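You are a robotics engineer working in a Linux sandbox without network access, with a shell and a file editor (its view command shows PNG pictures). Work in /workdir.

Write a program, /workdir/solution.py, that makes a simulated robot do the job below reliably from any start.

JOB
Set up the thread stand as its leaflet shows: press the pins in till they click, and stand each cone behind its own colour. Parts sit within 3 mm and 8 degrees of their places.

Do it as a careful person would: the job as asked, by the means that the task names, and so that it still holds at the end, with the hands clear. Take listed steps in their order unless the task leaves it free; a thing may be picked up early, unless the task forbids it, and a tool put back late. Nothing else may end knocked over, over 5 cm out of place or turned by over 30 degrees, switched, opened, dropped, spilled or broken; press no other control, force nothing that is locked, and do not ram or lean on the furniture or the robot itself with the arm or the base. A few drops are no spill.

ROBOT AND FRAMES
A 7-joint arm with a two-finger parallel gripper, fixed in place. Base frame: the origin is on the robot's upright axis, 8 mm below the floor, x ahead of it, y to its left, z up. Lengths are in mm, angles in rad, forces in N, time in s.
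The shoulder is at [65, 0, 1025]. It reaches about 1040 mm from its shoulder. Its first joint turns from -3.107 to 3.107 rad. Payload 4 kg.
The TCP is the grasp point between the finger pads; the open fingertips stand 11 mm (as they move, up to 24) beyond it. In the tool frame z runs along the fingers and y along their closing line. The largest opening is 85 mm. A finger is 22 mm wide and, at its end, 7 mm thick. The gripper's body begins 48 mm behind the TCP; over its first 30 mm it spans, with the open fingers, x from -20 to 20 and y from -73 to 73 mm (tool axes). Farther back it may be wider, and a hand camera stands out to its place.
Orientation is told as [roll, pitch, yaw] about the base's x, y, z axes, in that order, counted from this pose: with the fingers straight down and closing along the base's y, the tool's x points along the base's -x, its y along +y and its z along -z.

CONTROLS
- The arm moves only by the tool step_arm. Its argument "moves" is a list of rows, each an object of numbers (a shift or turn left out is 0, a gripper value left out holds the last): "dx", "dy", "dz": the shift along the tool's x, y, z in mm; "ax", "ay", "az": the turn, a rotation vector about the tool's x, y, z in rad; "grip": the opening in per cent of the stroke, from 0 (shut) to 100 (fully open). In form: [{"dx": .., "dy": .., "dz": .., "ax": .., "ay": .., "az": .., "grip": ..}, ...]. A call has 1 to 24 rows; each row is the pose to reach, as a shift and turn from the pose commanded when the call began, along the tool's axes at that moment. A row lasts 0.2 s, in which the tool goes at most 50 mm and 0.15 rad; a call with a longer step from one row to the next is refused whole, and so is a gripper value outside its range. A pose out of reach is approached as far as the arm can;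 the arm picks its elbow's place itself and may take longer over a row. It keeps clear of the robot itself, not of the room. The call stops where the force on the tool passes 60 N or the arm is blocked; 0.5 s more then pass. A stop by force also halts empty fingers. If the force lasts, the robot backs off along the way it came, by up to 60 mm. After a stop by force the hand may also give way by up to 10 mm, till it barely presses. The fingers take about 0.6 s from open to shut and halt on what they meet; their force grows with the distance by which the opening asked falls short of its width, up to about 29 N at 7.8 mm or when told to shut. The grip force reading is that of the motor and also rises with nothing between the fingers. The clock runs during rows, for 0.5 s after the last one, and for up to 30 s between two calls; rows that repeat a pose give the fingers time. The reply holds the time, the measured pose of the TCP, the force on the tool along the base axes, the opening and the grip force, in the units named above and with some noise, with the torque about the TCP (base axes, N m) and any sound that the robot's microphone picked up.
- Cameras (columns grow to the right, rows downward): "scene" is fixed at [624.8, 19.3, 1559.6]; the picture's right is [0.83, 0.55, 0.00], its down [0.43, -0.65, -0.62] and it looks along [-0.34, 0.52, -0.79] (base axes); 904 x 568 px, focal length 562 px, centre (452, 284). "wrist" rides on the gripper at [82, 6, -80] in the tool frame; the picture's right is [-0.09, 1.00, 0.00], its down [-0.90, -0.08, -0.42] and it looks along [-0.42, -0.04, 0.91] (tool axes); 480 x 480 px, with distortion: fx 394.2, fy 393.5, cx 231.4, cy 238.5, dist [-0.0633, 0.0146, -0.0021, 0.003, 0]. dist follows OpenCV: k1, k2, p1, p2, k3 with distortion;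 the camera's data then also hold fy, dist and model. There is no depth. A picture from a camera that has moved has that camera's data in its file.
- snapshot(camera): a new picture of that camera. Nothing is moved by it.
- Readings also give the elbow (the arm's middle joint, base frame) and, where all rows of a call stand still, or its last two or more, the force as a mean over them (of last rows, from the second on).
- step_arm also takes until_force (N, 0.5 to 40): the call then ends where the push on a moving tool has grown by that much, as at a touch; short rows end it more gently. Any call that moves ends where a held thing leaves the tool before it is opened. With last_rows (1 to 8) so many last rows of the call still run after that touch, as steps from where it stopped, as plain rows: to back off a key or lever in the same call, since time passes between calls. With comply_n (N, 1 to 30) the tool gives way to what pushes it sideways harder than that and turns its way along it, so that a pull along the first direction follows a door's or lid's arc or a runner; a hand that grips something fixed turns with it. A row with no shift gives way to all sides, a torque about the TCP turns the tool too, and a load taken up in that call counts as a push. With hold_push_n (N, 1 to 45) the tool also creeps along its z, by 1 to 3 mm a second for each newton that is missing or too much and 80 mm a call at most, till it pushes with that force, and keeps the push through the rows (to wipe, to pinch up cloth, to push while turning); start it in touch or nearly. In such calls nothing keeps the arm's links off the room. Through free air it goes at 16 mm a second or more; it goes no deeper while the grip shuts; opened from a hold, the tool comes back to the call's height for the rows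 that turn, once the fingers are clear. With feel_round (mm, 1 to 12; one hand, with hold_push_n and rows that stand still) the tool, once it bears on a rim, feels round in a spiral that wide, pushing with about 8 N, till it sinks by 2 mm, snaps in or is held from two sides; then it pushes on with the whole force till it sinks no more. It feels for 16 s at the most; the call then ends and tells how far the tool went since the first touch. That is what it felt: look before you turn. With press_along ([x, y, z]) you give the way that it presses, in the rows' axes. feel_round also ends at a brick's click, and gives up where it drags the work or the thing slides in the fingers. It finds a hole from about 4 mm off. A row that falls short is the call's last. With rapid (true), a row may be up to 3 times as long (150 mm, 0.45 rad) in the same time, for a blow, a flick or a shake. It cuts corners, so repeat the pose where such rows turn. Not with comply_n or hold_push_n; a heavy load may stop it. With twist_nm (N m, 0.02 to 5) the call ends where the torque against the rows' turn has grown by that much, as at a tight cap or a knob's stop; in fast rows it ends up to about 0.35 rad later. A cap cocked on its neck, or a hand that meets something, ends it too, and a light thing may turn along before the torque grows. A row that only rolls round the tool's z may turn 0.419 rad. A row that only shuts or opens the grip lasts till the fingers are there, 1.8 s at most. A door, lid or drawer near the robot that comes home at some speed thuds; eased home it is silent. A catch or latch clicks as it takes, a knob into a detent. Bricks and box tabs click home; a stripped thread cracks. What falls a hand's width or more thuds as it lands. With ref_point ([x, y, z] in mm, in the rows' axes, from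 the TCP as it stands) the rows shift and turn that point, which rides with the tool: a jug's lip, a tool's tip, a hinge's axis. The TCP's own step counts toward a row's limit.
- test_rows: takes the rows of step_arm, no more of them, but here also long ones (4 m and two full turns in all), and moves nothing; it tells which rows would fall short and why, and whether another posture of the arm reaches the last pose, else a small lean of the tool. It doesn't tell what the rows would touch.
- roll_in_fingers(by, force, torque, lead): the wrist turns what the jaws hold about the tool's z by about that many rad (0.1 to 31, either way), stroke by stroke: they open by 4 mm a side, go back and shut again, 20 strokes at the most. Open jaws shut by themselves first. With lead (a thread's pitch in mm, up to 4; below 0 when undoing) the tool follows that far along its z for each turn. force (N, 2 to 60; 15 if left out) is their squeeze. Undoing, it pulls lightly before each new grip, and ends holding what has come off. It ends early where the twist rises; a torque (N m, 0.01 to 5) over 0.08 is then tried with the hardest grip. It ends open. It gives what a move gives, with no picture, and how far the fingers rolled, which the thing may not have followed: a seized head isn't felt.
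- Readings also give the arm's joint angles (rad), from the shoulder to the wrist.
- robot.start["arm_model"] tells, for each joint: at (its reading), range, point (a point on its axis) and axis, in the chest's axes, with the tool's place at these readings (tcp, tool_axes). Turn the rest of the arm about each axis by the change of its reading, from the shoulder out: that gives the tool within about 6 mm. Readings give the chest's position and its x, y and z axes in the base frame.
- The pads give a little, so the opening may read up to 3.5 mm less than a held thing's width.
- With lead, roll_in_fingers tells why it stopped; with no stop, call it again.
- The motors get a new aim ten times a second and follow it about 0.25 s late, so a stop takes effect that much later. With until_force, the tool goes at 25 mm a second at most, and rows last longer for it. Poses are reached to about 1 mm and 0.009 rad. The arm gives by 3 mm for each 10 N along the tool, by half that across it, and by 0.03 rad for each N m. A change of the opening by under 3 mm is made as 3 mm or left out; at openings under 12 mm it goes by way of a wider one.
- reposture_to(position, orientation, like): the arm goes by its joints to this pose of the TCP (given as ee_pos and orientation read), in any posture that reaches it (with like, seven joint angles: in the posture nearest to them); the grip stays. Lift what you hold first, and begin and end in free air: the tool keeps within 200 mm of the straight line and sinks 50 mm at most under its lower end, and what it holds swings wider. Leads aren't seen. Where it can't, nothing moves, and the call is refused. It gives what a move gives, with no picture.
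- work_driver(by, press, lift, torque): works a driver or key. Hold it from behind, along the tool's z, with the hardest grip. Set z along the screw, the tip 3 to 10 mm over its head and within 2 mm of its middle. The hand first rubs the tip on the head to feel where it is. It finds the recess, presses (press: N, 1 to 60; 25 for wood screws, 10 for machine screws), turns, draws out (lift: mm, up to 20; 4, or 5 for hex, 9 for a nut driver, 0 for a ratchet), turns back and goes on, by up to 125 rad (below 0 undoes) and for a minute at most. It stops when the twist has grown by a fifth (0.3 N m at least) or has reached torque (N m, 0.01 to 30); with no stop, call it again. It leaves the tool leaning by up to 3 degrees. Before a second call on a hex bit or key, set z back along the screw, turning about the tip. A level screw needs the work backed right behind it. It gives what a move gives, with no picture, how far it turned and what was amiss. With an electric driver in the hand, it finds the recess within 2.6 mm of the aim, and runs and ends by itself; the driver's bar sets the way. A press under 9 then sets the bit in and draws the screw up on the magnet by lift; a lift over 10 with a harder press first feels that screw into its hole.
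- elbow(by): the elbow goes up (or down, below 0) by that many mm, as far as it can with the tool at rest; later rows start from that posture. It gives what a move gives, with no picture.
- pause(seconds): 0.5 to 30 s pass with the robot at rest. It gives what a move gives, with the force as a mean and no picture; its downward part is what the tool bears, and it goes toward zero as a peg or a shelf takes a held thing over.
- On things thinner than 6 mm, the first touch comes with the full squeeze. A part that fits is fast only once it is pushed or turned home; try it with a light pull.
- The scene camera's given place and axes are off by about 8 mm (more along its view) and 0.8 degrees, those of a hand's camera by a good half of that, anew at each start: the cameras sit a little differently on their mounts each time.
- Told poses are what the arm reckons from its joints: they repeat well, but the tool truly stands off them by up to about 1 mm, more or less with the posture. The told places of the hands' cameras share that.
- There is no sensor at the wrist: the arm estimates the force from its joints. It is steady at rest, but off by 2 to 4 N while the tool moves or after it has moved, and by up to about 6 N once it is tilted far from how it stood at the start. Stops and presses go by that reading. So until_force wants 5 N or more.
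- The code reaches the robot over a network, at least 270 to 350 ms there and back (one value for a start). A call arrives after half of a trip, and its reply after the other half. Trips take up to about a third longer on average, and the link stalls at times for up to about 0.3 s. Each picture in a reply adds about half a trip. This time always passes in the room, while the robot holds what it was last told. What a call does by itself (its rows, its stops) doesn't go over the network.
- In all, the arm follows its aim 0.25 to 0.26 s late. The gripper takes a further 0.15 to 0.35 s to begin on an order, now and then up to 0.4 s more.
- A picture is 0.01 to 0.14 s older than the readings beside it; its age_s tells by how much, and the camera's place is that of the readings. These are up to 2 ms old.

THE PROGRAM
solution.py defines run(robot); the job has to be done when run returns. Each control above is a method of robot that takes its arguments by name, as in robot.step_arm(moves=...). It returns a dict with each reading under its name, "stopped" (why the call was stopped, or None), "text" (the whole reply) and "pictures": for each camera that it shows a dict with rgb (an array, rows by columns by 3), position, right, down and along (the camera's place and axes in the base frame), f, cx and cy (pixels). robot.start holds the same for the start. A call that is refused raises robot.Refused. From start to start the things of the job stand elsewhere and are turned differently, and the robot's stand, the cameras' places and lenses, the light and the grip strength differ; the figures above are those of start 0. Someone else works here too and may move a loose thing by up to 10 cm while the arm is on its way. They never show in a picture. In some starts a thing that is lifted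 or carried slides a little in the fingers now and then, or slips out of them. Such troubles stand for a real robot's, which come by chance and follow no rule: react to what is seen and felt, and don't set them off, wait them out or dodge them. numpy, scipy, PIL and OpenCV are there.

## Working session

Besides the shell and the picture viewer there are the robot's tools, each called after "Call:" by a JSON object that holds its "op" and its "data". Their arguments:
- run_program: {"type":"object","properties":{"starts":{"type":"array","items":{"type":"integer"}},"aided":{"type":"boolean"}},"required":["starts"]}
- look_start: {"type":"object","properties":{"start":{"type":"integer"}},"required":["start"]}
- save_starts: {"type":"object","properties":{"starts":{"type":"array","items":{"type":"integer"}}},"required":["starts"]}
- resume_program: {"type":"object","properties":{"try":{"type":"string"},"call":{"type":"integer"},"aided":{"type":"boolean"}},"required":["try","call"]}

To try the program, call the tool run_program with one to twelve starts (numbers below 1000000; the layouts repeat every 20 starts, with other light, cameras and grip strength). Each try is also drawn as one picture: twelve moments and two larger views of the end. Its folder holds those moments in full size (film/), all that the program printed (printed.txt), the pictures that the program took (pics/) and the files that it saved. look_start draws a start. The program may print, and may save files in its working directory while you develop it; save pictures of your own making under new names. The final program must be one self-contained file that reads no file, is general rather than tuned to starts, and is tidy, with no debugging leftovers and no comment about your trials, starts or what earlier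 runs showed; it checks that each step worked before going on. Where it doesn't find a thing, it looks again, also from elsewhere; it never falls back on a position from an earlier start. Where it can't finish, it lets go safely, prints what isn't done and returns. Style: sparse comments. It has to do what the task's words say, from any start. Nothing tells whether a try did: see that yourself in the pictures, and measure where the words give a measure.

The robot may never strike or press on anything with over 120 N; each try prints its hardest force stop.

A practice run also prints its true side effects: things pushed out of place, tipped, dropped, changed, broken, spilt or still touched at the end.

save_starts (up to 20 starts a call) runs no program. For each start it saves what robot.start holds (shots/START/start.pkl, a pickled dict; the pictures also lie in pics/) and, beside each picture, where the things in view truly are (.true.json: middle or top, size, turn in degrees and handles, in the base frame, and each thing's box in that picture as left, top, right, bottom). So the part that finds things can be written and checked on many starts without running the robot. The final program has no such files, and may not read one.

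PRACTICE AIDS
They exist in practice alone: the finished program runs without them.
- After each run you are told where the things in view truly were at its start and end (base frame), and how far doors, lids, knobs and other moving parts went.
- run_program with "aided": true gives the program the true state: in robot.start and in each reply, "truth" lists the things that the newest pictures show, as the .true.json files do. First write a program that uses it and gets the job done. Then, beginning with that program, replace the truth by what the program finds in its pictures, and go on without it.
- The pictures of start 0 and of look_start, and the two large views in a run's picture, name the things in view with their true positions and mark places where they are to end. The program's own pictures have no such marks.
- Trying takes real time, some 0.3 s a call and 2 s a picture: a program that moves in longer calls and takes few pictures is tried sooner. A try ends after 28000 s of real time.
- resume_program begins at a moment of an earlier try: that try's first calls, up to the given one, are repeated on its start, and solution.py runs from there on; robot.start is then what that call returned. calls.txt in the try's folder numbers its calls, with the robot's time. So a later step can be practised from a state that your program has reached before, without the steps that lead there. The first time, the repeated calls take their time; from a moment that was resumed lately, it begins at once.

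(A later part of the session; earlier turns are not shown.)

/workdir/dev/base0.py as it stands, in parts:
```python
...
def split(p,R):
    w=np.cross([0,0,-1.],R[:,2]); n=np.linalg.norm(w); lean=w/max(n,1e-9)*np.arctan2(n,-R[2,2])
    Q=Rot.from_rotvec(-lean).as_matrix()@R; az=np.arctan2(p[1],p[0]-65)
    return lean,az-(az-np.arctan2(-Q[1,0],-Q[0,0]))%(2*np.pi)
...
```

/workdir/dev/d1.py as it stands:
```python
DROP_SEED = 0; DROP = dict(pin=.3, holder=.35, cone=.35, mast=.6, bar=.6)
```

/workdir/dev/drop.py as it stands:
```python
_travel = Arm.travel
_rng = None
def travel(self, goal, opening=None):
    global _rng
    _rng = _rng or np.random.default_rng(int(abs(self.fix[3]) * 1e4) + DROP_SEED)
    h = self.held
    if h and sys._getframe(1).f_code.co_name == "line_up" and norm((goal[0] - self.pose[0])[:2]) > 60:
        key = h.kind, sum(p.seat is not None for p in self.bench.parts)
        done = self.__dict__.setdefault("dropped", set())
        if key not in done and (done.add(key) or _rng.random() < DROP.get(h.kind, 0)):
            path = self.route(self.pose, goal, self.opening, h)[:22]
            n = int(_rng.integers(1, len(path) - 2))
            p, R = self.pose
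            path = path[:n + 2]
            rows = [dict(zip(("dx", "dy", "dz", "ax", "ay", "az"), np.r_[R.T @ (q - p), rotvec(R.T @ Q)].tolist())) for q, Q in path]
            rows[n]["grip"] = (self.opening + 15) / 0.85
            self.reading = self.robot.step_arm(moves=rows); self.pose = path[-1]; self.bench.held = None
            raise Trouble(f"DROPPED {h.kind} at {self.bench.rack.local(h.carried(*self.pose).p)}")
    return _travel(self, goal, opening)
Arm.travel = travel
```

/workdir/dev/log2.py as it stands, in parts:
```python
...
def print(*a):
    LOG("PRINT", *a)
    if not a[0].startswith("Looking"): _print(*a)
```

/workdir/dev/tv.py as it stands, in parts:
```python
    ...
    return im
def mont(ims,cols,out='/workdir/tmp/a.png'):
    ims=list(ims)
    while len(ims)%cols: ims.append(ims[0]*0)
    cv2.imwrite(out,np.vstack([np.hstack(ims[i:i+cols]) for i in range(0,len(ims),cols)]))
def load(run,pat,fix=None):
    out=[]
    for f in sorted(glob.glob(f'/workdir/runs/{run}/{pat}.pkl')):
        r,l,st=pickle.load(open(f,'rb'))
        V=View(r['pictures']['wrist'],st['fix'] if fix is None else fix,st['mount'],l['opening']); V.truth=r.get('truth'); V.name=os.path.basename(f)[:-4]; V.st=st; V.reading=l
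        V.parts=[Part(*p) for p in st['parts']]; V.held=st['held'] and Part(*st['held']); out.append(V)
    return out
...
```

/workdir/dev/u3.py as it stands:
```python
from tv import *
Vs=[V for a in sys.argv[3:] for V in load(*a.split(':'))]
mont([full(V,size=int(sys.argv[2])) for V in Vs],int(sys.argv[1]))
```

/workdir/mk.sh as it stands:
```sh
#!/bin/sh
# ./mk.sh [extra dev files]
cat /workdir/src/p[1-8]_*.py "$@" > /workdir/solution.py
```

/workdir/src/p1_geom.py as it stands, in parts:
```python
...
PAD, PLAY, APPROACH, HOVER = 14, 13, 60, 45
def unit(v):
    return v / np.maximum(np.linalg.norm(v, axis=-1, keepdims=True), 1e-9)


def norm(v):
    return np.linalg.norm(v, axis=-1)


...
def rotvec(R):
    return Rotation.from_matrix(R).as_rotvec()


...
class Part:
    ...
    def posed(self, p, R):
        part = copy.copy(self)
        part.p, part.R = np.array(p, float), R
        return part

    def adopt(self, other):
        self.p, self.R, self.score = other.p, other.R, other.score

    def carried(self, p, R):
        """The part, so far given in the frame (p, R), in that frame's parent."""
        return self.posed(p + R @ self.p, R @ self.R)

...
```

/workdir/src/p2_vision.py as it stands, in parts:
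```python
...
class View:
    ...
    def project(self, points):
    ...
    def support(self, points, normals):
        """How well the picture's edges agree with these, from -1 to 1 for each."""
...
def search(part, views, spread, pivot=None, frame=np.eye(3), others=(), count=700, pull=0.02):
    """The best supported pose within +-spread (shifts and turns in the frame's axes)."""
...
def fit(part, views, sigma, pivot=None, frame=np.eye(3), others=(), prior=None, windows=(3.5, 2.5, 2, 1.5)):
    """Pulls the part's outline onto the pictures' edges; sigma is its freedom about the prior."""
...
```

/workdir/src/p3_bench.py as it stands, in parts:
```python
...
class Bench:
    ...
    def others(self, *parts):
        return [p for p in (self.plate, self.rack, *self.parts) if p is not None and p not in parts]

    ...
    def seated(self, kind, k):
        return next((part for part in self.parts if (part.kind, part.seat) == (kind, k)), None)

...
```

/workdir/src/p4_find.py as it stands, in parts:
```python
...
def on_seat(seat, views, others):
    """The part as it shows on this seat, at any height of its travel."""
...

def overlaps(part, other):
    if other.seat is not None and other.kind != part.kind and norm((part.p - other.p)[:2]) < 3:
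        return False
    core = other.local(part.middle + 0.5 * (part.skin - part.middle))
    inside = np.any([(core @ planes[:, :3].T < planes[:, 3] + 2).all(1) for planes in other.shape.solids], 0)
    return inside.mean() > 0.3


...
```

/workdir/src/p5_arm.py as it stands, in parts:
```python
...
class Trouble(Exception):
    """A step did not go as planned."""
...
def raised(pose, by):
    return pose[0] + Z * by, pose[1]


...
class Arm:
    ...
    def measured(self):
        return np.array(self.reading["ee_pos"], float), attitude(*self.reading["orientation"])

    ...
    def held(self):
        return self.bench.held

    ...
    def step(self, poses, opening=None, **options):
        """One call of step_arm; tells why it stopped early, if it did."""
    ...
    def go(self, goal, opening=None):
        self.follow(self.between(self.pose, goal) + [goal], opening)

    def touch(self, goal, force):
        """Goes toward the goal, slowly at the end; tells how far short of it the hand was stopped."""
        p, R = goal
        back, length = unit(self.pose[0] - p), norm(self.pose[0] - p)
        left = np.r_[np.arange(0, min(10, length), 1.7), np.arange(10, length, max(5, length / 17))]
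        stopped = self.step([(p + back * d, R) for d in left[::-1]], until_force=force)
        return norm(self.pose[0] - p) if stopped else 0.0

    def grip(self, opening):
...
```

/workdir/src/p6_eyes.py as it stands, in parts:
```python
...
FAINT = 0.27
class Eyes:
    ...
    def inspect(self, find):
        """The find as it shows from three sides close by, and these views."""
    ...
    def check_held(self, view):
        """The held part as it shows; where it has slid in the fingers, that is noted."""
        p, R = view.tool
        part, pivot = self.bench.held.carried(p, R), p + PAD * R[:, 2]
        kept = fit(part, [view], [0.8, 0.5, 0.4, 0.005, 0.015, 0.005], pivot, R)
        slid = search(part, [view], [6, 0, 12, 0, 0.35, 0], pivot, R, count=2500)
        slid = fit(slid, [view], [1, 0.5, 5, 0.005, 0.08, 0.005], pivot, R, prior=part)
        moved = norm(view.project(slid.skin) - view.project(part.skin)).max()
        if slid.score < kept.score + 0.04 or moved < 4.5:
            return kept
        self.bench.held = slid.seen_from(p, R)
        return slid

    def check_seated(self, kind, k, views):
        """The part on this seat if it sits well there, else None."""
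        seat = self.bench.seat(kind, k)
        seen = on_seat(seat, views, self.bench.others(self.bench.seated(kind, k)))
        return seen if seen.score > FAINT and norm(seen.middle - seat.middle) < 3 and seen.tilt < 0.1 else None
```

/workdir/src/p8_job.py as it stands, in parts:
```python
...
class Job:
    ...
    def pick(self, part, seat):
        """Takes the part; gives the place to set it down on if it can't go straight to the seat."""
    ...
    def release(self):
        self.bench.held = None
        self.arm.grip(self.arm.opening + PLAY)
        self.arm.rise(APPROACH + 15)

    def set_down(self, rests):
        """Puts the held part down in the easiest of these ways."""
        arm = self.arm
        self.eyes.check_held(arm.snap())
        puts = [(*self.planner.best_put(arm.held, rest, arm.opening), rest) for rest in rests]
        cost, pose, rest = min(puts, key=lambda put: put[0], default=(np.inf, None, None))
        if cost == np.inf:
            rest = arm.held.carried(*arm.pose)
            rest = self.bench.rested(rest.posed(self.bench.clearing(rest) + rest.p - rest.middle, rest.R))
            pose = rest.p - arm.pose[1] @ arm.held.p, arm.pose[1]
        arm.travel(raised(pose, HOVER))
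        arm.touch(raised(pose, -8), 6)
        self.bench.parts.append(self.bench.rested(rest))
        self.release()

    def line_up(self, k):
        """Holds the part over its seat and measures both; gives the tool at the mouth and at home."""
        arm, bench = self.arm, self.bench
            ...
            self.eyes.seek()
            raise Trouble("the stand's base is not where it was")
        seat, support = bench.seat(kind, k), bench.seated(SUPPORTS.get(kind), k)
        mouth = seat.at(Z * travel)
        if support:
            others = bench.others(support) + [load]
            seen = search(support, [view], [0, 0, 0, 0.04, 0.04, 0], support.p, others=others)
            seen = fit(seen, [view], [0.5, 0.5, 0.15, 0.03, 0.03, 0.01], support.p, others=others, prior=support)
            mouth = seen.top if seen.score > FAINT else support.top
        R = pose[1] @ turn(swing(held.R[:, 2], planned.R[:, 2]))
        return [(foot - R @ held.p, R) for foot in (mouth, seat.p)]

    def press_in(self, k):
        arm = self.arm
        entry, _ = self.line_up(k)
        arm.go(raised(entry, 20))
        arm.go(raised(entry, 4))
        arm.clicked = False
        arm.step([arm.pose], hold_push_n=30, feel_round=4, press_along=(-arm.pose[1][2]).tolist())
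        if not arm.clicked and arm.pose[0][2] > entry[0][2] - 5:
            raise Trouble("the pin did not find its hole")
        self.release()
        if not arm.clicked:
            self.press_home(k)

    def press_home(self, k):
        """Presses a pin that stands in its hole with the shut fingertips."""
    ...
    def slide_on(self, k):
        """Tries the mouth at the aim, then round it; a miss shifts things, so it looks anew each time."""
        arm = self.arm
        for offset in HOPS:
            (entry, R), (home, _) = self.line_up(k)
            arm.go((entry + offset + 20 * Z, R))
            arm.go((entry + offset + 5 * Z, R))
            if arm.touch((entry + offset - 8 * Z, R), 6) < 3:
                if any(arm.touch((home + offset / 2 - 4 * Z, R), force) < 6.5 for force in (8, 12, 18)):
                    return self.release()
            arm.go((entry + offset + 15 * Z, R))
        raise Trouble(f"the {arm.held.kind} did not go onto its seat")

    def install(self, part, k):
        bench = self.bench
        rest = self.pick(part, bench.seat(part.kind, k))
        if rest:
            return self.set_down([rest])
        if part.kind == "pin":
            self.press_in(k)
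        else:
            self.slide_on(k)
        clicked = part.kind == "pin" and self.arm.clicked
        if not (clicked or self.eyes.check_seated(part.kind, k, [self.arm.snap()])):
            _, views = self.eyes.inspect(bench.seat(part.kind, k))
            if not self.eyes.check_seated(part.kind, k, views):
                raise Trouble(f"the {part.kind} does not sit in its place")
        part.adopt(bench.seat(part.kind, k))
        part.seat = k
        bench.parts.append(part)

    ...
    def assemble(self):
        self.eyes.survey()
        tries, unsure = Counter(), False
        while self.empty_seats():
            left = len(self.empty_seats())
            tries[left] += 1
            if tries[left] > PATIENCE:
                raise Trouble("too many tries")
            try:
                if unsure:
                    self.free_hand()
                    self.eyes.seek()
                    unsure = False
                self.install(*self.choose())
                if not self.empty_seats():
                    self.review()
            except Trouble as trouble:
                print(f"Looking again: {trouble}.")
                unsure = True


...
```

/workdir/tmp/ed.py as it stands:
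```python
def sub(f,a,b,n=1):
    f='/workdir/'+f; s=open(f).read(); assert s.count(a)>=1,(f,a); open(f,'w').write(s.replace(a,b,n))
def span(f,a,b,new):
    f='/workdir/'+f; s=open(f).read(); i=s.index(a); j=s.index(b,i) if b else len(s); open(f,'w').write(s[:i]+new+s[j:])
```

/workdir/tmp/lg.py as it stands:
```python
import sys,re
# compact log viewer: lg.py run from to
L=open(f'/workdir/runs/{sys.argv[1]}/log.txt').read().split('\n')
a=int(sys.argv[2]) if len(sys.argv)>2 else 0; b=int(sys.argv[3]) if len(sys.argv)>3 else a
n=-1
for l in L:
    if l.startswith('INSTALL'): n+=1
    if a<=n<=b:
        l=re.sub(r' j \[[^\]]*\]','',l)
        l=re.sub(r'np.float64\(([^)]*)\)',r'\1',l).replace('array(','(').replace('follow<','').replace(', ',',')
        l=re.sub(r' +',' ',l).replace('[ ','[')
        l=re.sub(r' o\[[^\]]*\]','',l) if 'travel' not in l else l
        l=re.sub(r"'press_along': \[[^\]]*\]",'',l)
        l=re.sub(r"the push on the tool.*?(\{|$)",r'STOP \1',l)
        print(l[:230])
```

```bash
cd /workdir/dev && cat > t11.py <<'E'
from tv import *
def wide(V):
    p,R=V.tool; part,pivot=V.held.carried(p,R),p+PAD*R[:,2]
    kept = fit(part, [V], [0.8, 0.5, 0.4, 0.005, 0.015, 0.005], pivot, R)
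    down=-unit(Z-R[2,1]*R[:,1]); out=[]
    most=((pivot-part.skin)@down).max()+8
    for d in np.arange(3,most,3):
        g=part.posed(part.p+down*d,part.R)
        s=fit(g,[V],[0.8,0.5,1.5,0.005,0.015,0.005],pivot,R); out.append((s.score,(s.p-part.p)@down))
    slid = search(part, [V], [6, 0, 12, 0, 0.35, 0], pivot, R, count=2500)
    slid = fit(slid, [V], [1, 0.5, 5, 0.005, 0.08, 0.005], pivot, R, prior=part)
    T=[t for t in V.truth if part.kind in t['name'].split()[-1]]; t=min(T,key=lambda t:norm(part.middle-t['centre'])) if T else None
    return kept.score,max(out),(slid.score,(slid.p-part.p)@down,np.degrees(norm(rotvec(slid.R@part.R.T))),norm(V.project(slid.skin)-V.project(part.skin)).max()),t and (t['centre']-part.middle)
for run in sys.argv[1:]:
    last=None
    for V in load(run,'v0[0-6]*line_up'):
        key=tuple(V.held.p.round(3))
        if key==last: continue
        last=key
        k,o,s,t=wide(V)
        if max(o[0],s[0])>k+0.02 or V.held.kind=='mast': print(run[4:],V.name[:4],V.held.kind[:4],'w%.1f'%V.reading['opening'],'%.2f'%k,'%.2f(%.0f)'%o,'%.2f(%.0f %.0fdeg %.1fpx)'%s,t)
E
OMP_NUM_THREADS=1 python t11.py 016_start7 016_start9 016_start4 016_start12 016_start35
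```

```text
start7 v026 hold w28.0 0.44 0.47(2) 0.51(0 2deg 4.0px) [-0.23 -0.23 -0.83]
start7 v032 hold w28.8 0.52 0.43(2) 0.54(-0 2deg 2.5px) [ 0.25  0.01 -0.56]
start7 v055 cone w42.8 0.38 0.40(2) 0.37(-1 1deg 4.4px) [-0.03 -0.46  0.42]
start7 v058 mast w8.0 0.35 0.64(52) 0.40(3 2deg 6.8px) [  0.91   1.06 -42.39]
start7 v059 mast w8.0 0.38 0.48(48) 0.38(-1 2deg 6.1px) [ -0.94  -1.58 -39.4 ]
start9 v031 hold w26.7 0.42 0.18(4) 0.47(1 1deg 2.1px) [-0.15  0.21 -0.61]
start9 v034 cone w41.6 0.38 0.27(1) 0.40(-3 2deg 10.3px) [ 0.65  0.09 -0.91]
start9 v051 cone w42.1 0.36 0.26(8) 0.42(1 1deg 4.7px) [ 0.72 -1.14 -0.37]
start9 v057 mast w11.6 0.42 0.43(4) 0.52(3 1deg 4.5px) [ 1.58  0.49 -2.  ]
start9 v060 bar w17.3 0.50 0.52(2) 0.39(1 7deg 30.0px) [-0.33  0.79 -0.04]
start4 v027 hold w26.8 0.48 0.24(3) 0.52(-0 2deg 4.3px) [-0.48  0.13  1.  ]
start4 v034 hold w26.8 0.46 0.20(5) 0.51(1 1deg 0.8px) [-0.46  0.54 -0.52]
start4 v037 hold w27.2 0.45 0.46(-0) 0.54(-2 3deg 4.0px) [-0.36  0.46  0.15]
start4 v052 mast w11.2 0.53 0.46(3) 0.54(0 0deg 3.5px) [-1.6  -0.09  0.86]
start12 v014 pin w9.2 0.43 0.50(2) 0.30(-7 13deg 29.3px) [ 1.6  -1.38  0.09]
start12 v025 hold w26.7 0.50 0.24(2) 0.53(1 0deg 1.9px) [-1.02 -0.02 -0.69]
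start12 v028 hold w26.5 0.50 0.24(3) 0.53(0 1deg 1.8px) [ 0.34 -0.6   0.41]
start12 v031 hold w27.6 0.52 0.27(8) 0.54(0 1deg 1.8px) [-0.14 -0.54 -0.05]
start12 v034 cone w41.6 0.41 0.27(9) 0.43(0 0deg 3.0px) [ 0.16 -0.01  0.96]
start12 v040 cone w40.7 0.41 0.26(2) 0.43(0 1deg 3.7px) [ 0.57 -0.89  0.36]
start12 v046 mast w11.2 0.52 0.51(3) 0.61(2 0deg 2.8px) [-1.   -0.21  0.27]
start35 v014 pin w9.1 0.26 0.43(3) 0.25(-7 15deg 37.2px) [ 0.74 -1.4  -0.87]
start35 v016 pin w9.1 0.43 0.40(2) 0.45(-1 1deg 4.0px) [-0.84 -0.08 -0.74]
start35 v022 hold w27.3 0.45 0.30(3) 0.48(1 0deg 0.9px) [-0.8  -0.63  0.08]
start35 v025 hold w26.9 0.44 0.45(1) 0.48(1 1deg 1.7px) [ 0.38 -0.11 -0.06]
start35 v043 cone w40.2 0.35 0.37(2) 0.35(1 0deg 2.6px) [ 0.31 -0.4  -0.53]
start35 v046 mast w11.2 0.59 0.54(1) 0.60(-0 0deg 1.4px) [-0.48 -0.43  0.62]
start35 v049 bar w13.3 0.56 0.45(4) 0.63(1 1deg 2.7px) [ 0.41  0.   -0.16]
```

```bash
cd /workdir && python - <<'E'
import sys; sys.path.insert(0,'/workdir/tmp')
from ed import *
span('src/p6_eyes.py',"        slid = search(part, [view], [6, 0, 12","        moved = norm(view",'''        askew = search(part, [view], [6, 0, 12, 0, 0.35, 0], pivot, R, count=2500)
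        slips = [fit(askew, [view], [1, 0.5, 5, 0.005, 0.08, 0.005], pivot, R, prior=part)]
        down = unit(R[2, 1] * R[:, 1] - Z)
        for drop in np.arange(3, ((pivot - part.skin) @ down).max() + 4, 3):
            lower = part.posed(part.p + drop * down, part.R)
            slips.append(fit(lower, [view], [0.8, 0.5, 1.5, 0.005, 0.015, 0.005], pivot, R))
        slid = max(slips, key=lambda slip: slip.score)
''')
span('src/p6_eyes.py',"    def check_seated(",None,'''    def check_seated(self, kind, k, views):
        seat = self.bench.seat(kind, k)
        seen = on_seat(seat, views, self.bench.others(self.bench.seated(kind, k)))
        return seen.score > FAINT and sits(seen, seat)
''')
sub('src/p4_find.py',"def overlaps(part, other):",'''def sits(part, seat):
    """Whether a part shows on its seat; heights show less exactly than places."""
    error = part.middle - seat.middle
    return norm(error[:2]) < 3 and abs(error[2]) < 6 and part.tilt < 0.1


def overlaps(part, other):''')
sub('src/p5_arm.py','''        stopped = self.step([(p + back * d, R) for d in left[::-1]], until_force=force)
        return norm(self.pose[0] - p) if stopped else 0.0
''','''        self.step([(p + back * d, R) for d in left[::-1]], until_force=force)
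        return back @ (self.measured[0] - p)
''')
sub('src/p8_job.py','''            mouth = seen.top if seen.score > FAINT else support.top
''','''            if kind == "bar" and seen.score < FAINT:
                support.seat = None
                raise Trouble("the mast has left its place")
            mouth = seen.top if seen.score > FAINT else support.top
''')
span('src/p8_job.py',"    def press_in(self, k):","        arm.clicked = False",'''    def come_over(self, entry):
        """Brings the held part down to just above the mouth; tells whether it met nothing."""
        arm = self.arm
        arm.go(raised(entry, HOVER - 10))
        return arm.touch(raised(entry, 4), 8, slow=0) < 3

    def press_in(self, k):
        arm = self.arm
        entry, _ = self.line_up(k)
        self.come_over(entry)
''')
span('src/p8_job.py',"            arm.go((entry + offset + 20 * Z, R))","        raise Trouble(f\"the {arm.held.kind} did not go",'''            if self.come_over((entry + offset, R)) and arm.touch((entry + offset - 8 * Z, R), 6) < 3:
                if any(arm.touch((home + offset / 2 - 4 * Z, R), force) < 6.5 for force in (8, 12, 18)):
                    return self.release()
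            arm.go(raised(arm.pose, max(10, entry[2] + 15 - arm.pose[0][2])))
''')
span('src/p8_job.py',"    def install(self, part, k):","        clicked = part.kind",'''    def install(self, part, k):
        bench, seat = self.bench, self.bench.seat(part.kind, k)
        self.arm.clicked = False
        if sits(part, seat):
            bench.parts.remove(part)
        else:
            rest = self.pick(part, seat)
            if rest:
                return self.set_down([rest])
            (self.press_in if part.kind == "pin" else self.slide_on)(k)
        if part.kind == "pin" and not self.arm.clicked:
            self.press_home(k)
''')
sub('src/p8_job.py','''        arm.clicked = False
        arm.step([arm.pose], hold''','''        arm.step([arm.pose], hold''')
sub('src/p8_job.py','''        self.release()
        if not arm.clicked:
            self.press_home(k)
''','''        self.release()
''')
span('src/p5_arm.py',"    def touch(self, goal, force):","        self.step([(p + back",'''    def touch(self, goal, force, slow=10):
        """Goes toward the goal, the last mm slowly; tells how far short of it the hand stays."""
        p, R = goal
        back, length = unit(self.pose[0] - p), norm(self.pose[0] - p) + 1e-6
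        left = np.r_[np.arange(0, min(slow, length), 1.7), np.arange(slow, length, max(5, length / 17))]
''')
E
sed -n '/def install/,/def review/p' src/p8_job.py; grep -h "touch<slide_on" runs/016_*/log.txt | grep -v stopped | sed 's/.* e\[\([^]]*\)\].*/\1/' | awk '{printf "%.1f ",$3}'; echo;  grep -h "touch<pick" runs/016_*/log.txt | sed 's/.* e\[\([^]]*\)\].*/\1/' | awk '{printf "%.1f ",$3}'; echo;  grep -h "touch<<genexpr" runs/016_*/log.txt | grep -v stopped| sed 's/.* e\[\([^]]*\)\].*/\1/' | awk '{printf "%.1f ",$3}'
```

```text
    def install(self, part, k):
        bench, seat = self.bench, self.bench.seat(part.kind, k)
        self.arm.clicked = False
        if sits(part, seat):
            bench.parts.remove(part)
        else:
            rest = self.pick(part, seat)
            if rest:
                return self.set_down([rest])
            (self.press_in if part.kind == "pin" else self.slide_on)(k)
        if part.kind == "pin" and not self.arm.clicked:
            self.press_home(k)
        clicked = part.kind == "pin" and self.arm.clicked
        if not (clicked or self.eyes.check_seated(part.kind, k, [self.arm.snap()])):
            _, views = self.eyes.inspect(bench.seat(part.kind, k))
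            if not self.eyes.check_seated(part.kind, k, views):
                raise Trouble(f"the {part.kind} does not sit in its place")
        part.adopt(bench.seat(part.kind, k))
        part.seat = k
        bench.parts.append(part)

    def review(self):
-0.7 -0.9 0.5 -0.5 -0.2 -0.0 -0.0 0.1 -0.0 0.3 0.0 -0.2 -0.3 -0.4 -0.7 0.4 -0.3 -0.3 -0.3 -0.7 0.6 -0.2 -1.0 0.1 -0.0 -0.3 -0.0 0.4 -0.6 0.0 0.1 0.3 -0.1 -0.5 0.1 -0.0 -0.0 -0.4 -0.5 -0.9 -0.0 -0.2 0.6 -0.6 0.0 0.4 -0.2 -0.0 -0.1 0.3 0.5 0.6 0.0 
-0.3 0.3 0.1 0.1 0.4 0.2 0.4 -0.2 0.3 -0.0 -0.0 -0.6 0.3 0.4 0.2 0.0 0.3 -0.1 -0.4 -0.8 0.6 0.1 0.0 -0.1 -0.1 0.1 -0.3 -0.2 0.7 -0.0 -0.5 -0.1 -0.4 -0.4 -0.2 -0.1 -0.3 -0.7 0.5 0.2 0.7 0.1 -0.4 -0.2 0.1 -0.1 -0.3 -0.1 -0.5 0.5 0.3 -0.3 0.4 0.3 -0.3 -0.4 -0.3 -0.0 0.0 0.0 -0.4 -0.3 -0.4 -0.5 -0.4 -0.6 0.7 -0.2 -0.5 -0.3 0.0 -0.6 -0.5 -0.2 0.3 
3.8 3.1 3.5 3.6 3.9 4.4 3.7 3.6 3.6 4.2 2.9 3.6 4.4 3.6 4.1 3.6 3.6 4.5 3.2 4.2 3.6 3.9 4.2 10.2 0.4 0.5 4.5 4.5 4.0 4.5 3.8 3.7 3.2 4.2 4.8 3.6 
```

```bash
cd /workdir && python - <<'E'
import sys; sys.path.insert(0,'/workdir/tmp')
from ed import *
sub('src/p8_job.py',"self.eyes.inspect(bench.seat(part.kind, k))","self.eyes.inspect(seat)")
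sub('src/p8_job.py',"part.adopt(bench.seat(part.kind, k))","part.adopt(seat)")
E
echo "DROP_SEED = 0; DROP = dict(pin=.3, holder=.3, cone=.35, mast=.5, bar=.5)" > dev/d1.py; ./mk.sh dev/log.py dev/log2.py dev/drop.py dev/d1.py; python -c "import solution" && rm -f log.txt
```

```text
(no output)
```

Call:
{"op": "run_program", "data": {"starts": [2,5,6,8], "aided": true}}

```text
start 2: the program ran to its end; ended at 706 s after 239 calls; force stops 1, the hardest at 60 N; side effects: none; picture: runs/017_start2/film.png
truly, at the start (base frame, mm): cone holder middle [584.0, 214.0, 761.0], turned -6.0 degrees; pink thread cone middle [152.0, 842.0, 807.0], turned -175.0 degrees; cone holder middle [490.0, 534.0, 761.0], turned -162.0 degrees; teal thread cone middle [112.0, 688.0, 807.0], turned 150.0 degrees; cone holder middle [398.0, 196.0, 769.0], turned 33.0 degrees; orange thread cone middle [232.0, 770.0, 807.0], turned -5.0 degrees; cone holder middle [522.0, 330.0, 769.0], turned -79.0 degrees; purple thread cone middle [73.0, 780.0, 807.0], turned 43.0 degrees; square mast middle [587.0, 324.0, 844.0], turned 124.0 degrees; guide bar middle [396.0, 269.0, 767.0], turned -53.0 degrees; cone pin middle [468.0, 456.0, 793.0], turned -88.0 degrees; cone pin middle [497.0, 419.0, 793.0], turned -150.0 degrees; cone pin middle [526.0, 383.0, 793.0], turned -127.0 degrees; cone pin middle [554.0, 347.0, 793.0], turned 93.0 degrees; thread stand base middle [287.0, 546.0, 776.0], turned -52.0 degrees; thread stand project board middle [287.0, 546.0, 765.0], turned -52.0 degrees
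truly, at the end (base frame, mm): cone holder middle [584.0, 214.0, 761.0], turned -6.0 degrees; pink thread cone middle [152.0, 842.0, 807.0], turned -175.0 degrees; cone holder middle [490.0, 534.0, 761.0], turned -162.0 degrees; teal thread cone middle [112.0, 688.0, 807.0], turned 150.0 degrees; orange thread cone middle [232.0, 771.0, 807.0], turned -5.0 degrees; cone holder middle [519.0, 330.0, 769.0], turned -77.0 degrees; purple thread cone middle [73.0, 780.0, 807.0], turned 43.0 degrees; square mast middle [587.0, 324.0, 844.0], turned 125.0 degrees; guide bar middle [396.0, 269.0, 767.0], turned -53.0 degrees; cone pin middle [219.0, 615.0, 799.0], turned -74.0 degrees; cone pin middle [376.0, 453.0, 776.0], turned -126.0 degrees; cone pin middle [258.0, 565.0, 799.0], turned -128.0 degrees; cone pin middle [560.0, 304.0, 759.0], turned 147.0 degrees; thread stand base middle [287.0, 547.0, 776.0], turned -52.0 degrees; thread stand project board middle [287.0, 547.0, 765.0], turned -52.0 degrees
Stopped: too many tries. Not in place: 2 x pin, 4 x holder, 4 x cone, 1 x mast, 1 x bar.

start 5: the program ran to its end; ended at 692 s after 226 calls; force stops 0; side effects: none; picture: runs/017_start5/film.png
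truly, at the start (base frame, mm): cone holder middle [135.0, 491.0, 768.0], turned 7.0 degrees; pink thread cone middle [47.0, 778.0, 806.0], turned -140.0 degrees; cone holder middle [473.0, 511.0, 768.0], turned 24.0 degrees; teal thread cone middle [75.0, 599.0, 806.0], turned 54.0 degrees; cone holder middle [467.0, 283.0, 768.0], turned -12.0 degrees; orange thread cone middle [161.0, 697.0, 806.0], turned 103.0 degrees; cone holder middle [538.0, 255.0, 768.0], turned -170.0 degrees; purple thread cone middle [-6.0, 684.0, 806.0], turned 141.0 degrees; square mast middle [593.0, 317.0, 842.0], turned 127.0 degrees; guide bar middle [440.0, 207.0, 766.0], turned -64.0 degrees; cone pin middle [459.0, 466.0, 792.0], turned -66.0 degrees; cone pin middle [494.0, 437.0, 792.0], turned -113.0 degrees; cone pin middle [529.0, 407.0, 792.0], turned -146.0 degrees; cone pin middle [564.0, 378.0, 792.0], turned -79.0 degrees
truly, at the end (base frame, mm): cone holder middle [135.0, 491.0, 768.0], turned 7.0 degrees; pink thread cone middle [47.0, 778.0, 806.0], turned -140.0 degrees; cone holder middle [473.0, 511.0, 768.0], turned 24.0 degrees; teal thread cone middle [75.0, 599.0, 806.0], turned 54.0 degrees; cone holder middle [467.0, 283.0, 768.0], turned -12.0 degrees; orange thread cone middle [161.0, 697.0, 806.0], turned 103.0 degrees; cone holder middle [538.0, 255.0, 768.0], turned -170.0 degrees; purple thread cone middle [-6.0, 684.0, 806.0], turned 141.0 degrees; square mast middle [593.0, 317.0, 842.0], turned 127.0 degrees; guide bar middle [440.0, 207.0, 766.0], turned -64.0 degrees; cone pin middle [459.0, 590.0, 751.0], turned 50.0 degrees; cone pin middle [234.0, 529.0, 797.0], turned -114.0 degrees; cone pin middle [420.0, 426.0, 758.0], turned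 63.0 degrees; cone pin middle [186.0, 570.0, 797.0], turned -79.0 degrees; thread stand leaflet middle [521.0, 672.0, 879.0], turned -40.0 degrees
Stopped: too many tries. Not in place: 2 x pin, 4 x holder, 4 x cone, 1 x mast, 1 x bar.

start 6: the program ran to its end; ended at 1922 s after 653 calls; force stops 0; side effects: cones pink cone was dropped, not set down; picture: runs/017_start6/film.png
truly, at the start (base frame, mm): cone holder middle [141.0, 499.0, 768.0], turned -5.0 degrees; pink thread cone middle [96.0, 814.0, 805.0], turned -85.0 degrees; cone holder middle [205.0, 339.0, 760.0], turned 149.0 degrees; teal thread cone middle [95.0, 663.0, 805.0], turned 147.0 degrees; cone holder middle [387.0, 201.0, 768.0], turned -64.0 degrees; orange thread cone middle [154.0, 742.0, 805.0], turned 66.0 degrees; cone holder middle [445.0, 261.0, 768.0], turned 94.0 degrees; purple thread cone middle [17.0, 753.0, 805.0], turned 27.0 degrees; square mast middle [562.0, 284.0, 841.0], turned 139.0 degrees; guide bar middle [458.0, 334.0, 766.0], turned -48.0 degrees; cone pin middle [421.0, 448.0, 791.0], turned -94.0 degrees; cone pin middle [451.0, 414.0, 791.0], turned 135.0 degrees; cone pin middle [480.0, 379.0, 791.0], turned -11.0 degrees; cone pin middle [509.0, 345.0, 791.0], turned 3.0 degrees; thread stand base middle [241.0, 529.0, 775.0], turned -50.0 degrees; thread stand project board middle [241.0, 529.0, 764.0], turned -50.0 degrees
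truly, at the end (base frame, mm): pink thread cone middle [150.0, 654.0, 786.0], turned -157.0 degrees; cone holder middle [172.0, 591.0, 785.0], turned 99.0 degrees; teal thread cone middle [212.0, 545.0, 822.0], turned 147.0 degrees; orange thread cone middle [252.0, 497.0, 822.0], turned 67.0 degrees; purple thread cone middle [290.0, 452.0, 822.0], turned -101.0 degrees; square mast middle [562.0, 284.0, 841.0], turned 139.0 degrees; guide bar middle [458.0, 334.0, 766.0], turned -48.0 degrees; cone pin middle [172.0, 590.0, 797.0], turned -79.0 degrees
Stopped: too many tries. Not in place: 1 x cone, 1 x mast, 1 x bar.

start 8: the program ran to its end; ended at 1462 s after 493 calls; force stops 0; side effects: none; picture: runs/017_start8/film.png
truly, at the start (base frame, mm): cone holder middle [522.0, 551.0, 748.0], turned -79.0 degrees; pink thread cone middle [204.0, 791.0, 796.0], turned 50.0 degrees; cone holder middle [464.0, 519.0, 756.0], turned -128.0 degrees; teal thread cone middle [194.0, 637.0, 796.0], turned -158.0 degrees; cone holder middle [591.0, 166.0, 756.0], turned 81.0 degrees; orange thread cone middle [297.0, 703.0, 796.0], turned 108.0 degrees; cone holder middle [558.0, 274.0, 756.0], turned 13.0 degrees; purple thread cone middle [142.0, 737.0, 796.0], turned -89.0 degrees; square mast middle [670.0, 239.0, 833.0], turned 131.0 degrees; guide bar middle [464.0, 164.0, 754.0], turned -102.0 degrees; cone pin middle [565.0, 398.0, 781.0], turned -20.0 degrees; cone pin middle [595.0, 361.0, 781.0], turned -86.0 degrees; cone pin middle [626.0, 325.0, 781.0], turned -22.0 degrees; cone pin middle [656.0, 288.0, 781.0], turned -125.0 degrees; thread stand base middle [375.0, 486.0, 764.0], turned -50.0 degrees; thread stand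 project board middle [375.0, 486.0, 752.0], turned -50.0 degrees
truly, at the end (base frame, mm): cone holder middle [522.0, 551.0, 748.0], turned -79.0 degrees; pink thread cone middle [204.0, 791.0, 796.0], turned 50.0 degrees; teal thread cone middle [194.0, 637.0, 796.0], turned -158.0 degrees; cone holder middle [591.0, 166.0, 756.0], turned 81.0 degrees; orange thread cone middle [297.0, 703.0, 796.0], turned 108.0 degrees; cone holder middle [558.0, 274.0, 756.0], turned 13.0 degrees; purple thread cone middle [142.0, 737.0, 796.0], turned -89.0 degrees; guide bar middle [464.0, 164.0, 754.0], turned -102.0 degrees; cone pin middle [303.0, 554.0, 787.0], turned -20.0 degrees; cone pin middle [345.0, 504.0, 787.0], turned -22.0 degrees; cone pin middle [387.0, 454.0, 787.0], turned -98.0 degrees
Stopped: too many tries. Not in place: 1 x pin, 4 x holder, 4 x cone, 1 x mast, 1 x bar.
```

```bash
cd /workdir && cat > tmp/ev.py <<'E'
import sys,re
# event view: ev.py run [maxlines] [from]
L=open(f'/workdir/runs/{sys.argv[1]}/log.txt').read().split('\n'); out=[]; v=''; n=-1; seen=set()
for l in L:
    if re.match(r'v\d+_',l): v=l[:4]
    if l.startswith('INSTALL'): n+=1; out.append(f'#{n} '+' '.join(l.split()[1:3])); continue
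    if n<0: continue
    if re.search('PRINT|INSPECT|SLID|REST',l) or ('PLAN' in l and float(l.split()[2])>2.5):
        l=re.sub(r'(-?\d{2,})\.\d*',r'\1',re.sub(r' +',' ',l).replace('[ ','[')).replace('Looking again: ','').replace('PRINT','P')
        if 'INSPECT' in l: l=re.sub(r' axis \[[^\]]*\]','',l); l=re.sub(r' \[\d+, \d+, \d+\]| yaw \S+','',l)
        k=re.sub(r'[\d.\-\s]','',l)+''.join(re.findall(r'\d\d(?=\d)',l)[:2])
        if k in seen and 'DROP' not in l: out[-1]+=' ~'+l.strip()[0]; continue
        seen.add(k); out.append('  '+v+' '+l.strip()[:170])
s=re.sub(r'\n(?=#)',' ','\n'.join(out)).split('\n'); a=int(sys.argv[3]) if len(sys.argv)>3 else 0
print('\n'.join(s[a:a+(int(sys.argv[2]) if len(sys.argv)>2 else 40)]))
E
for s in 2 5; do echo == $s; python tmp/ev.py 017_start$s 22; done
```

```text
== 2
#0 pin 0 #1 pin 1
  v015 P DROPPED pin at [140 52 96]. #2 pin 1 #3 pin 2
  v039 P DROPPED pin at [335 89 148].
  v049 INSPECT pin [559 304 755] s0.48 tilt 91 => pin [560 303 758] s0.53 tilt 90 tilt 90 truth-mine [-0.18 0.1 0.82]
  v052 INSPECT pin [194 469 758] s0.41 tilt 90 => pin [190 470 754] s0.58 tilt 90 tilt 1 truth-mine [67 94 44] #4 pin 2
  v052 PLAN cost 4.61 w 77/85 toolz [0.3 0.23 -0.93] uv [0.14 -128 0.65] REST pin [413 387 760] s0.58 tilt 90 axis [0.62 -0.79 0. ]
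  v053 P the fingers missed the pin. #5 pin 2
  v060 P the hand cannot get at the pin. #6 pin 2
  v067 PLAN cost 4.05 w 9.6/24 toolz [-0.31 0.39 -0.87] uv [2.35 -125 4.35] None ~P ~P
  v069 P the table cannot be looked over. ~P #7 pin 2 ~P ~P #8 pin 2 ~P ~P
  v085 P Stopped: too many tries. Not in place: 2 x pin, 4 x holder, 4 x cone, 1 x mast, 1 x bar.
== 5
#0 pin 0 #1 pin 1
  v016 P DROPPED pin at [147 44 129].
  v033 INSPECT pin [417 423 759 ] s0.52 tilt 90 => pin [419 425 759] s0.28 tilt 90 tilt 90 truth-mine [0.91 0.12 -1.45] #2 pin 1 #3 pin 2
  v043 P DROPPED pin at [143 58 66 ].
  v053 INSPECT pin [457 587 750] s0.53 tilt 90 => pin [457 588 752] s0.52 tilt 90 tilt 90 truth-mine [1.57 1.2 -1.21]
  v056 INSPECT pin [12 478 749] s0.34 tilt 89 => pin [11 476 747] s0.50 tilt 91 tilt 1 truth-mine [174 93 49] #4 pin 2
  v056 P the hand cannot get at the pin. #5 pin 2 ~P #6 pin 2 ~P #7 pin 2
  v077 PLAN cost 4.31 w 9.5/24 toolz [0.36 -0.34 -0.87] uv [-183 -203 -5.07] None
  v078 P the fingers missed the pin.
  v078 P the table cannot be looked over. ~P #8 pin 2 ~P
  v085 P Stopped: too many tries. Not in place: 2 x pin, 4 x holder, 4 x cone, 1 x mast, 1 x bar.
```

```bash
cd /workdir && for s in 6 8; do echo == $s; python tmp/ev.py 017_start$s 34; done; cd dev;  python u3.py 4 380 '017_start2:v05[13]*' '017_start2:v048*' '017_start2:v06[9]*' '017_start5:v03[23]*' '017_start5:v05[25]*'
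```

```text
== 6
#0 pin 0 #1 pin 1
  v015 P DROPPED pin at [140 52 98]. #2 pin 1 #3 pin 2
  v039 P DROPPED pin at [278 69 66].
  v049 INSPECT pin [499 347 790] s0.53 tilt 0 => pin [500 347 790] s0.47 tilt 0 tilt 0 truth-mine [0. 0.23 17]
  v052 INSPECT pin [358 426 760] s0.48 tilt 90 => pin [357 427 759 ] s0.35 tilt 92 tilt 90 truth-mine [0.16 1.54 -1.6 ] #4 pin 2
  v052 PLAN cost 4.37 w 9.4/17 toolz [-0.5 -0.06 -0.87] uv [162 24 6.7 ] None #5 pin 3
  v057 HOLD SLID [-0.07 -0. 66] -> [0.99 -0.04 50] axis [0. 0. -1.] -> [-0.04 -0. -1. ] [291, 452, 870] tilt 0 yaw 2.0 truth-mine [-1.86 1.52 0.91] #6 holder 0
  v059 P the holder is not where it was.
  v069 INSPECT holder [219 290 760] s0.76 tilt 0 => holder [220 290 760 ] s0.55 tilt 0 tilt 0 truth-mine [0.65 0.57 -0.8 ] #7 holder 0 #8 holder 1 #9 holder 2 #10 holder 3 #11 cone 1 #12 cone 2 #13 cone 3
  v088 P DROPPED cone at [-184 -22 169].
  v098 INSPECT cone [89 570 774] s0.55 tilt 95 => cone [89 571 777] s0.53 tilt 95 tilt 96 truth-mine [0.49 -1.25 -2.44] #14 cone 3 #15 cone 0
  v102 P DROPPED cone at [-122 -9.06 169].
  v123 P a cone is missing. ~P ~P ~P ~P ~P ~P
  v249 P Stopped: too many tries. Not in place: 1 x cone, 1 x mast, 1 x bar.
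== 8
#0 pin 0 #1 pin 1
  v015 P DROPPED pin at [141 53 93]. #2 pin 1 #3 pin 2
  v039 P DROPPED pin at [333 90 93].
  v049 INSPECT pin [656 286 780 ] s0.56 tilt 0 => pin [656 287 780] s0.49 tilt 0 tilt 0 truth-mine [0.55 0.9 0.39] #4 pin 2
  v065 P a pin is missing. ~P ~P ~P ~P ~P ~P ~P
  v212 P Stopped: too many tries. Not in place: 1 x pin, 4 x holder, 4 x cone, 1 x mast, 1 x bar.
```

View /workdir/tmp/a.png

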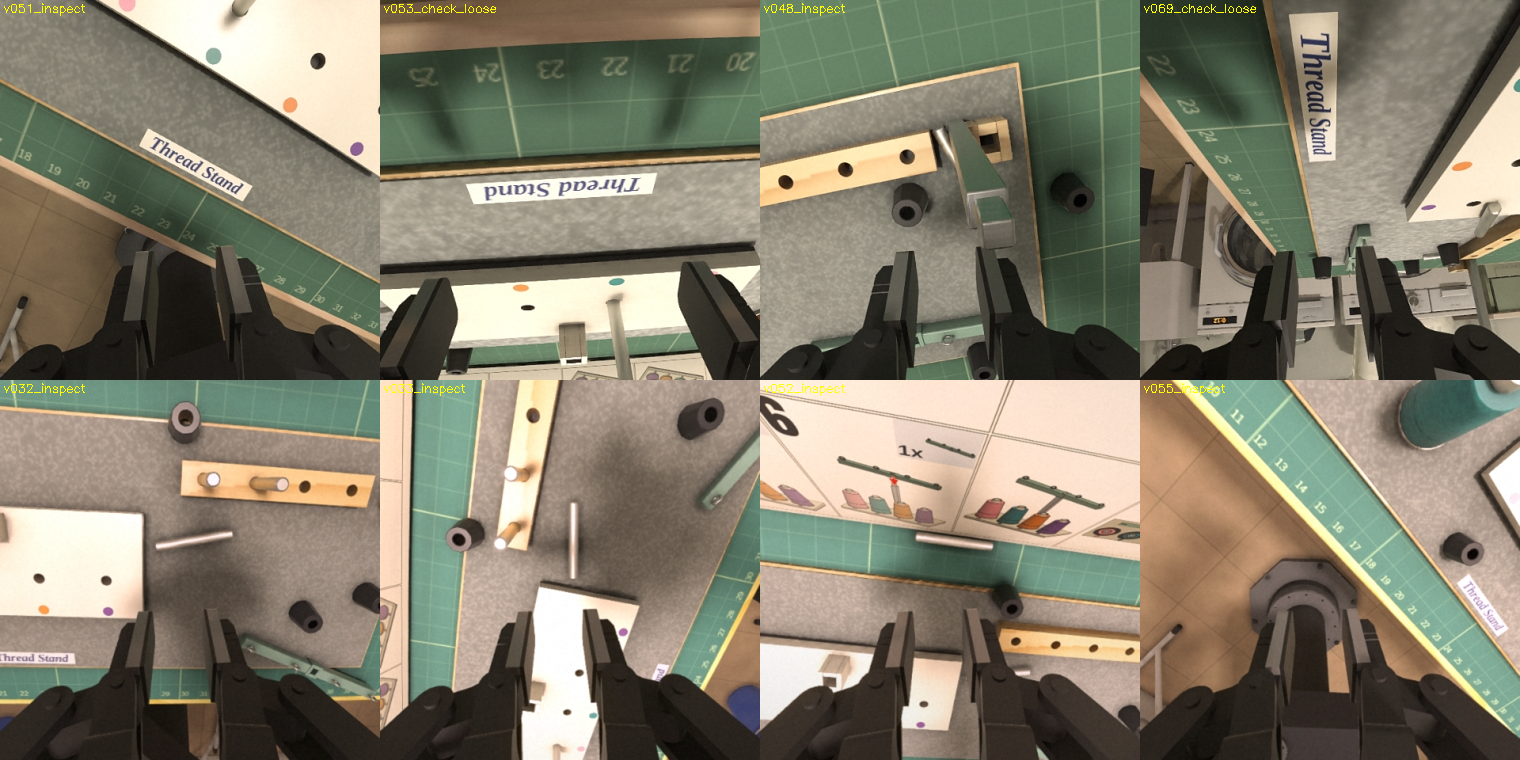

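```bash
cd /workdir && python tmp/lg.py 017_start2 6 6 | grep -v "^v0" | head -16 | cut -c1-200; cd dev;  python u3.py 4 380 '017_start8:v01[789]*' '017_start8:v020*' '017_start6:v10[345]*' '017_start2:v019*'
```

```text
INSTALL pin 2 cpu 132
 PLAN cost 4.05 w 9.6/24.6 toolz [-0.31 0.39 -0.87] uv [2.35 -125.9 4.35] None
 travel<travel 22 t496.7 p[283.6,435.5,1054.0] o[-0.221,0.244,-1.646] e[0.29 -0.05 0.26] F[-0.5,-1.9,-0.7] w24.4 
 travel<travel 15 t500.5 p[199.2,463.4,841.2] o[0.0,0.522,-0.896] e[0.04 0.14 -0.32] F[1.0,-2.0,-1.7] w24.4 
 fit check_loose pin score 0.57 mid [195.83 464.9 757.91] dfoot [2.33 -4.78 0.06] dtop [1.74 -5.26 -0.26] tilt 88.9
 PLAN cost 3.91 w 9.6/24.6 toolz [0.41 -0.53 -0.74] uv [7.74 -127.46 4.25] None
 travel<travel 14 t507.5 p[189.1,474.0,840.4] o[0.007,-0.731,-0.905] e[0.03 0.54 0.03] F[0.6,-2.1,0.9] w24.4 
 fit check_loose pin score 0.40 mid [195.69 464.29 757.85] dfoot [-0.09 -0.55 0.36] dtop [-0.21 -0.67 -0.47] tilt 91.7
 go<pick 2 t509.2 p[189.2,473.1,831.9] e[0.44 0.07 -0.3 ] F[1.1,-0.7,2.7] w24.4 
 touch<pick<install 15 {'until_force': 8} t513.0 p[188.7,473.3,779.9] e[-0.06 0.27 -0.3 ] F[0.5,-0.6,3.4] w24.4 
 grip<pick<install 3 t515.0 p[188.7,473.3,780.0] e[-0.06 0.27 -0.2 ] F[0.7,-0.6,3.4] w0.0 
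 grip<pick<install 3 t516.8 p[188.7,473.3,780.1] e[-0.06 0.27 -0.1 ] F[0.4,-0.5,3.5] w24.8 
PRINT Looking again: the fingers missed the pin.
 rise<free_hand 5 t518.6 p[188.9,473.2,840.8] e[0.14 0.17 0.6 ] F[0.4,-0.5,2.6] w24.8 
PRINT Looking again: the table cannot be looked over.
 rise<free_hand 6 t550.6 p[188.8,473.6,900.9] e[-0.02 0.5 0.52] F[0.0,-0.7,0.1] w24.8 
```

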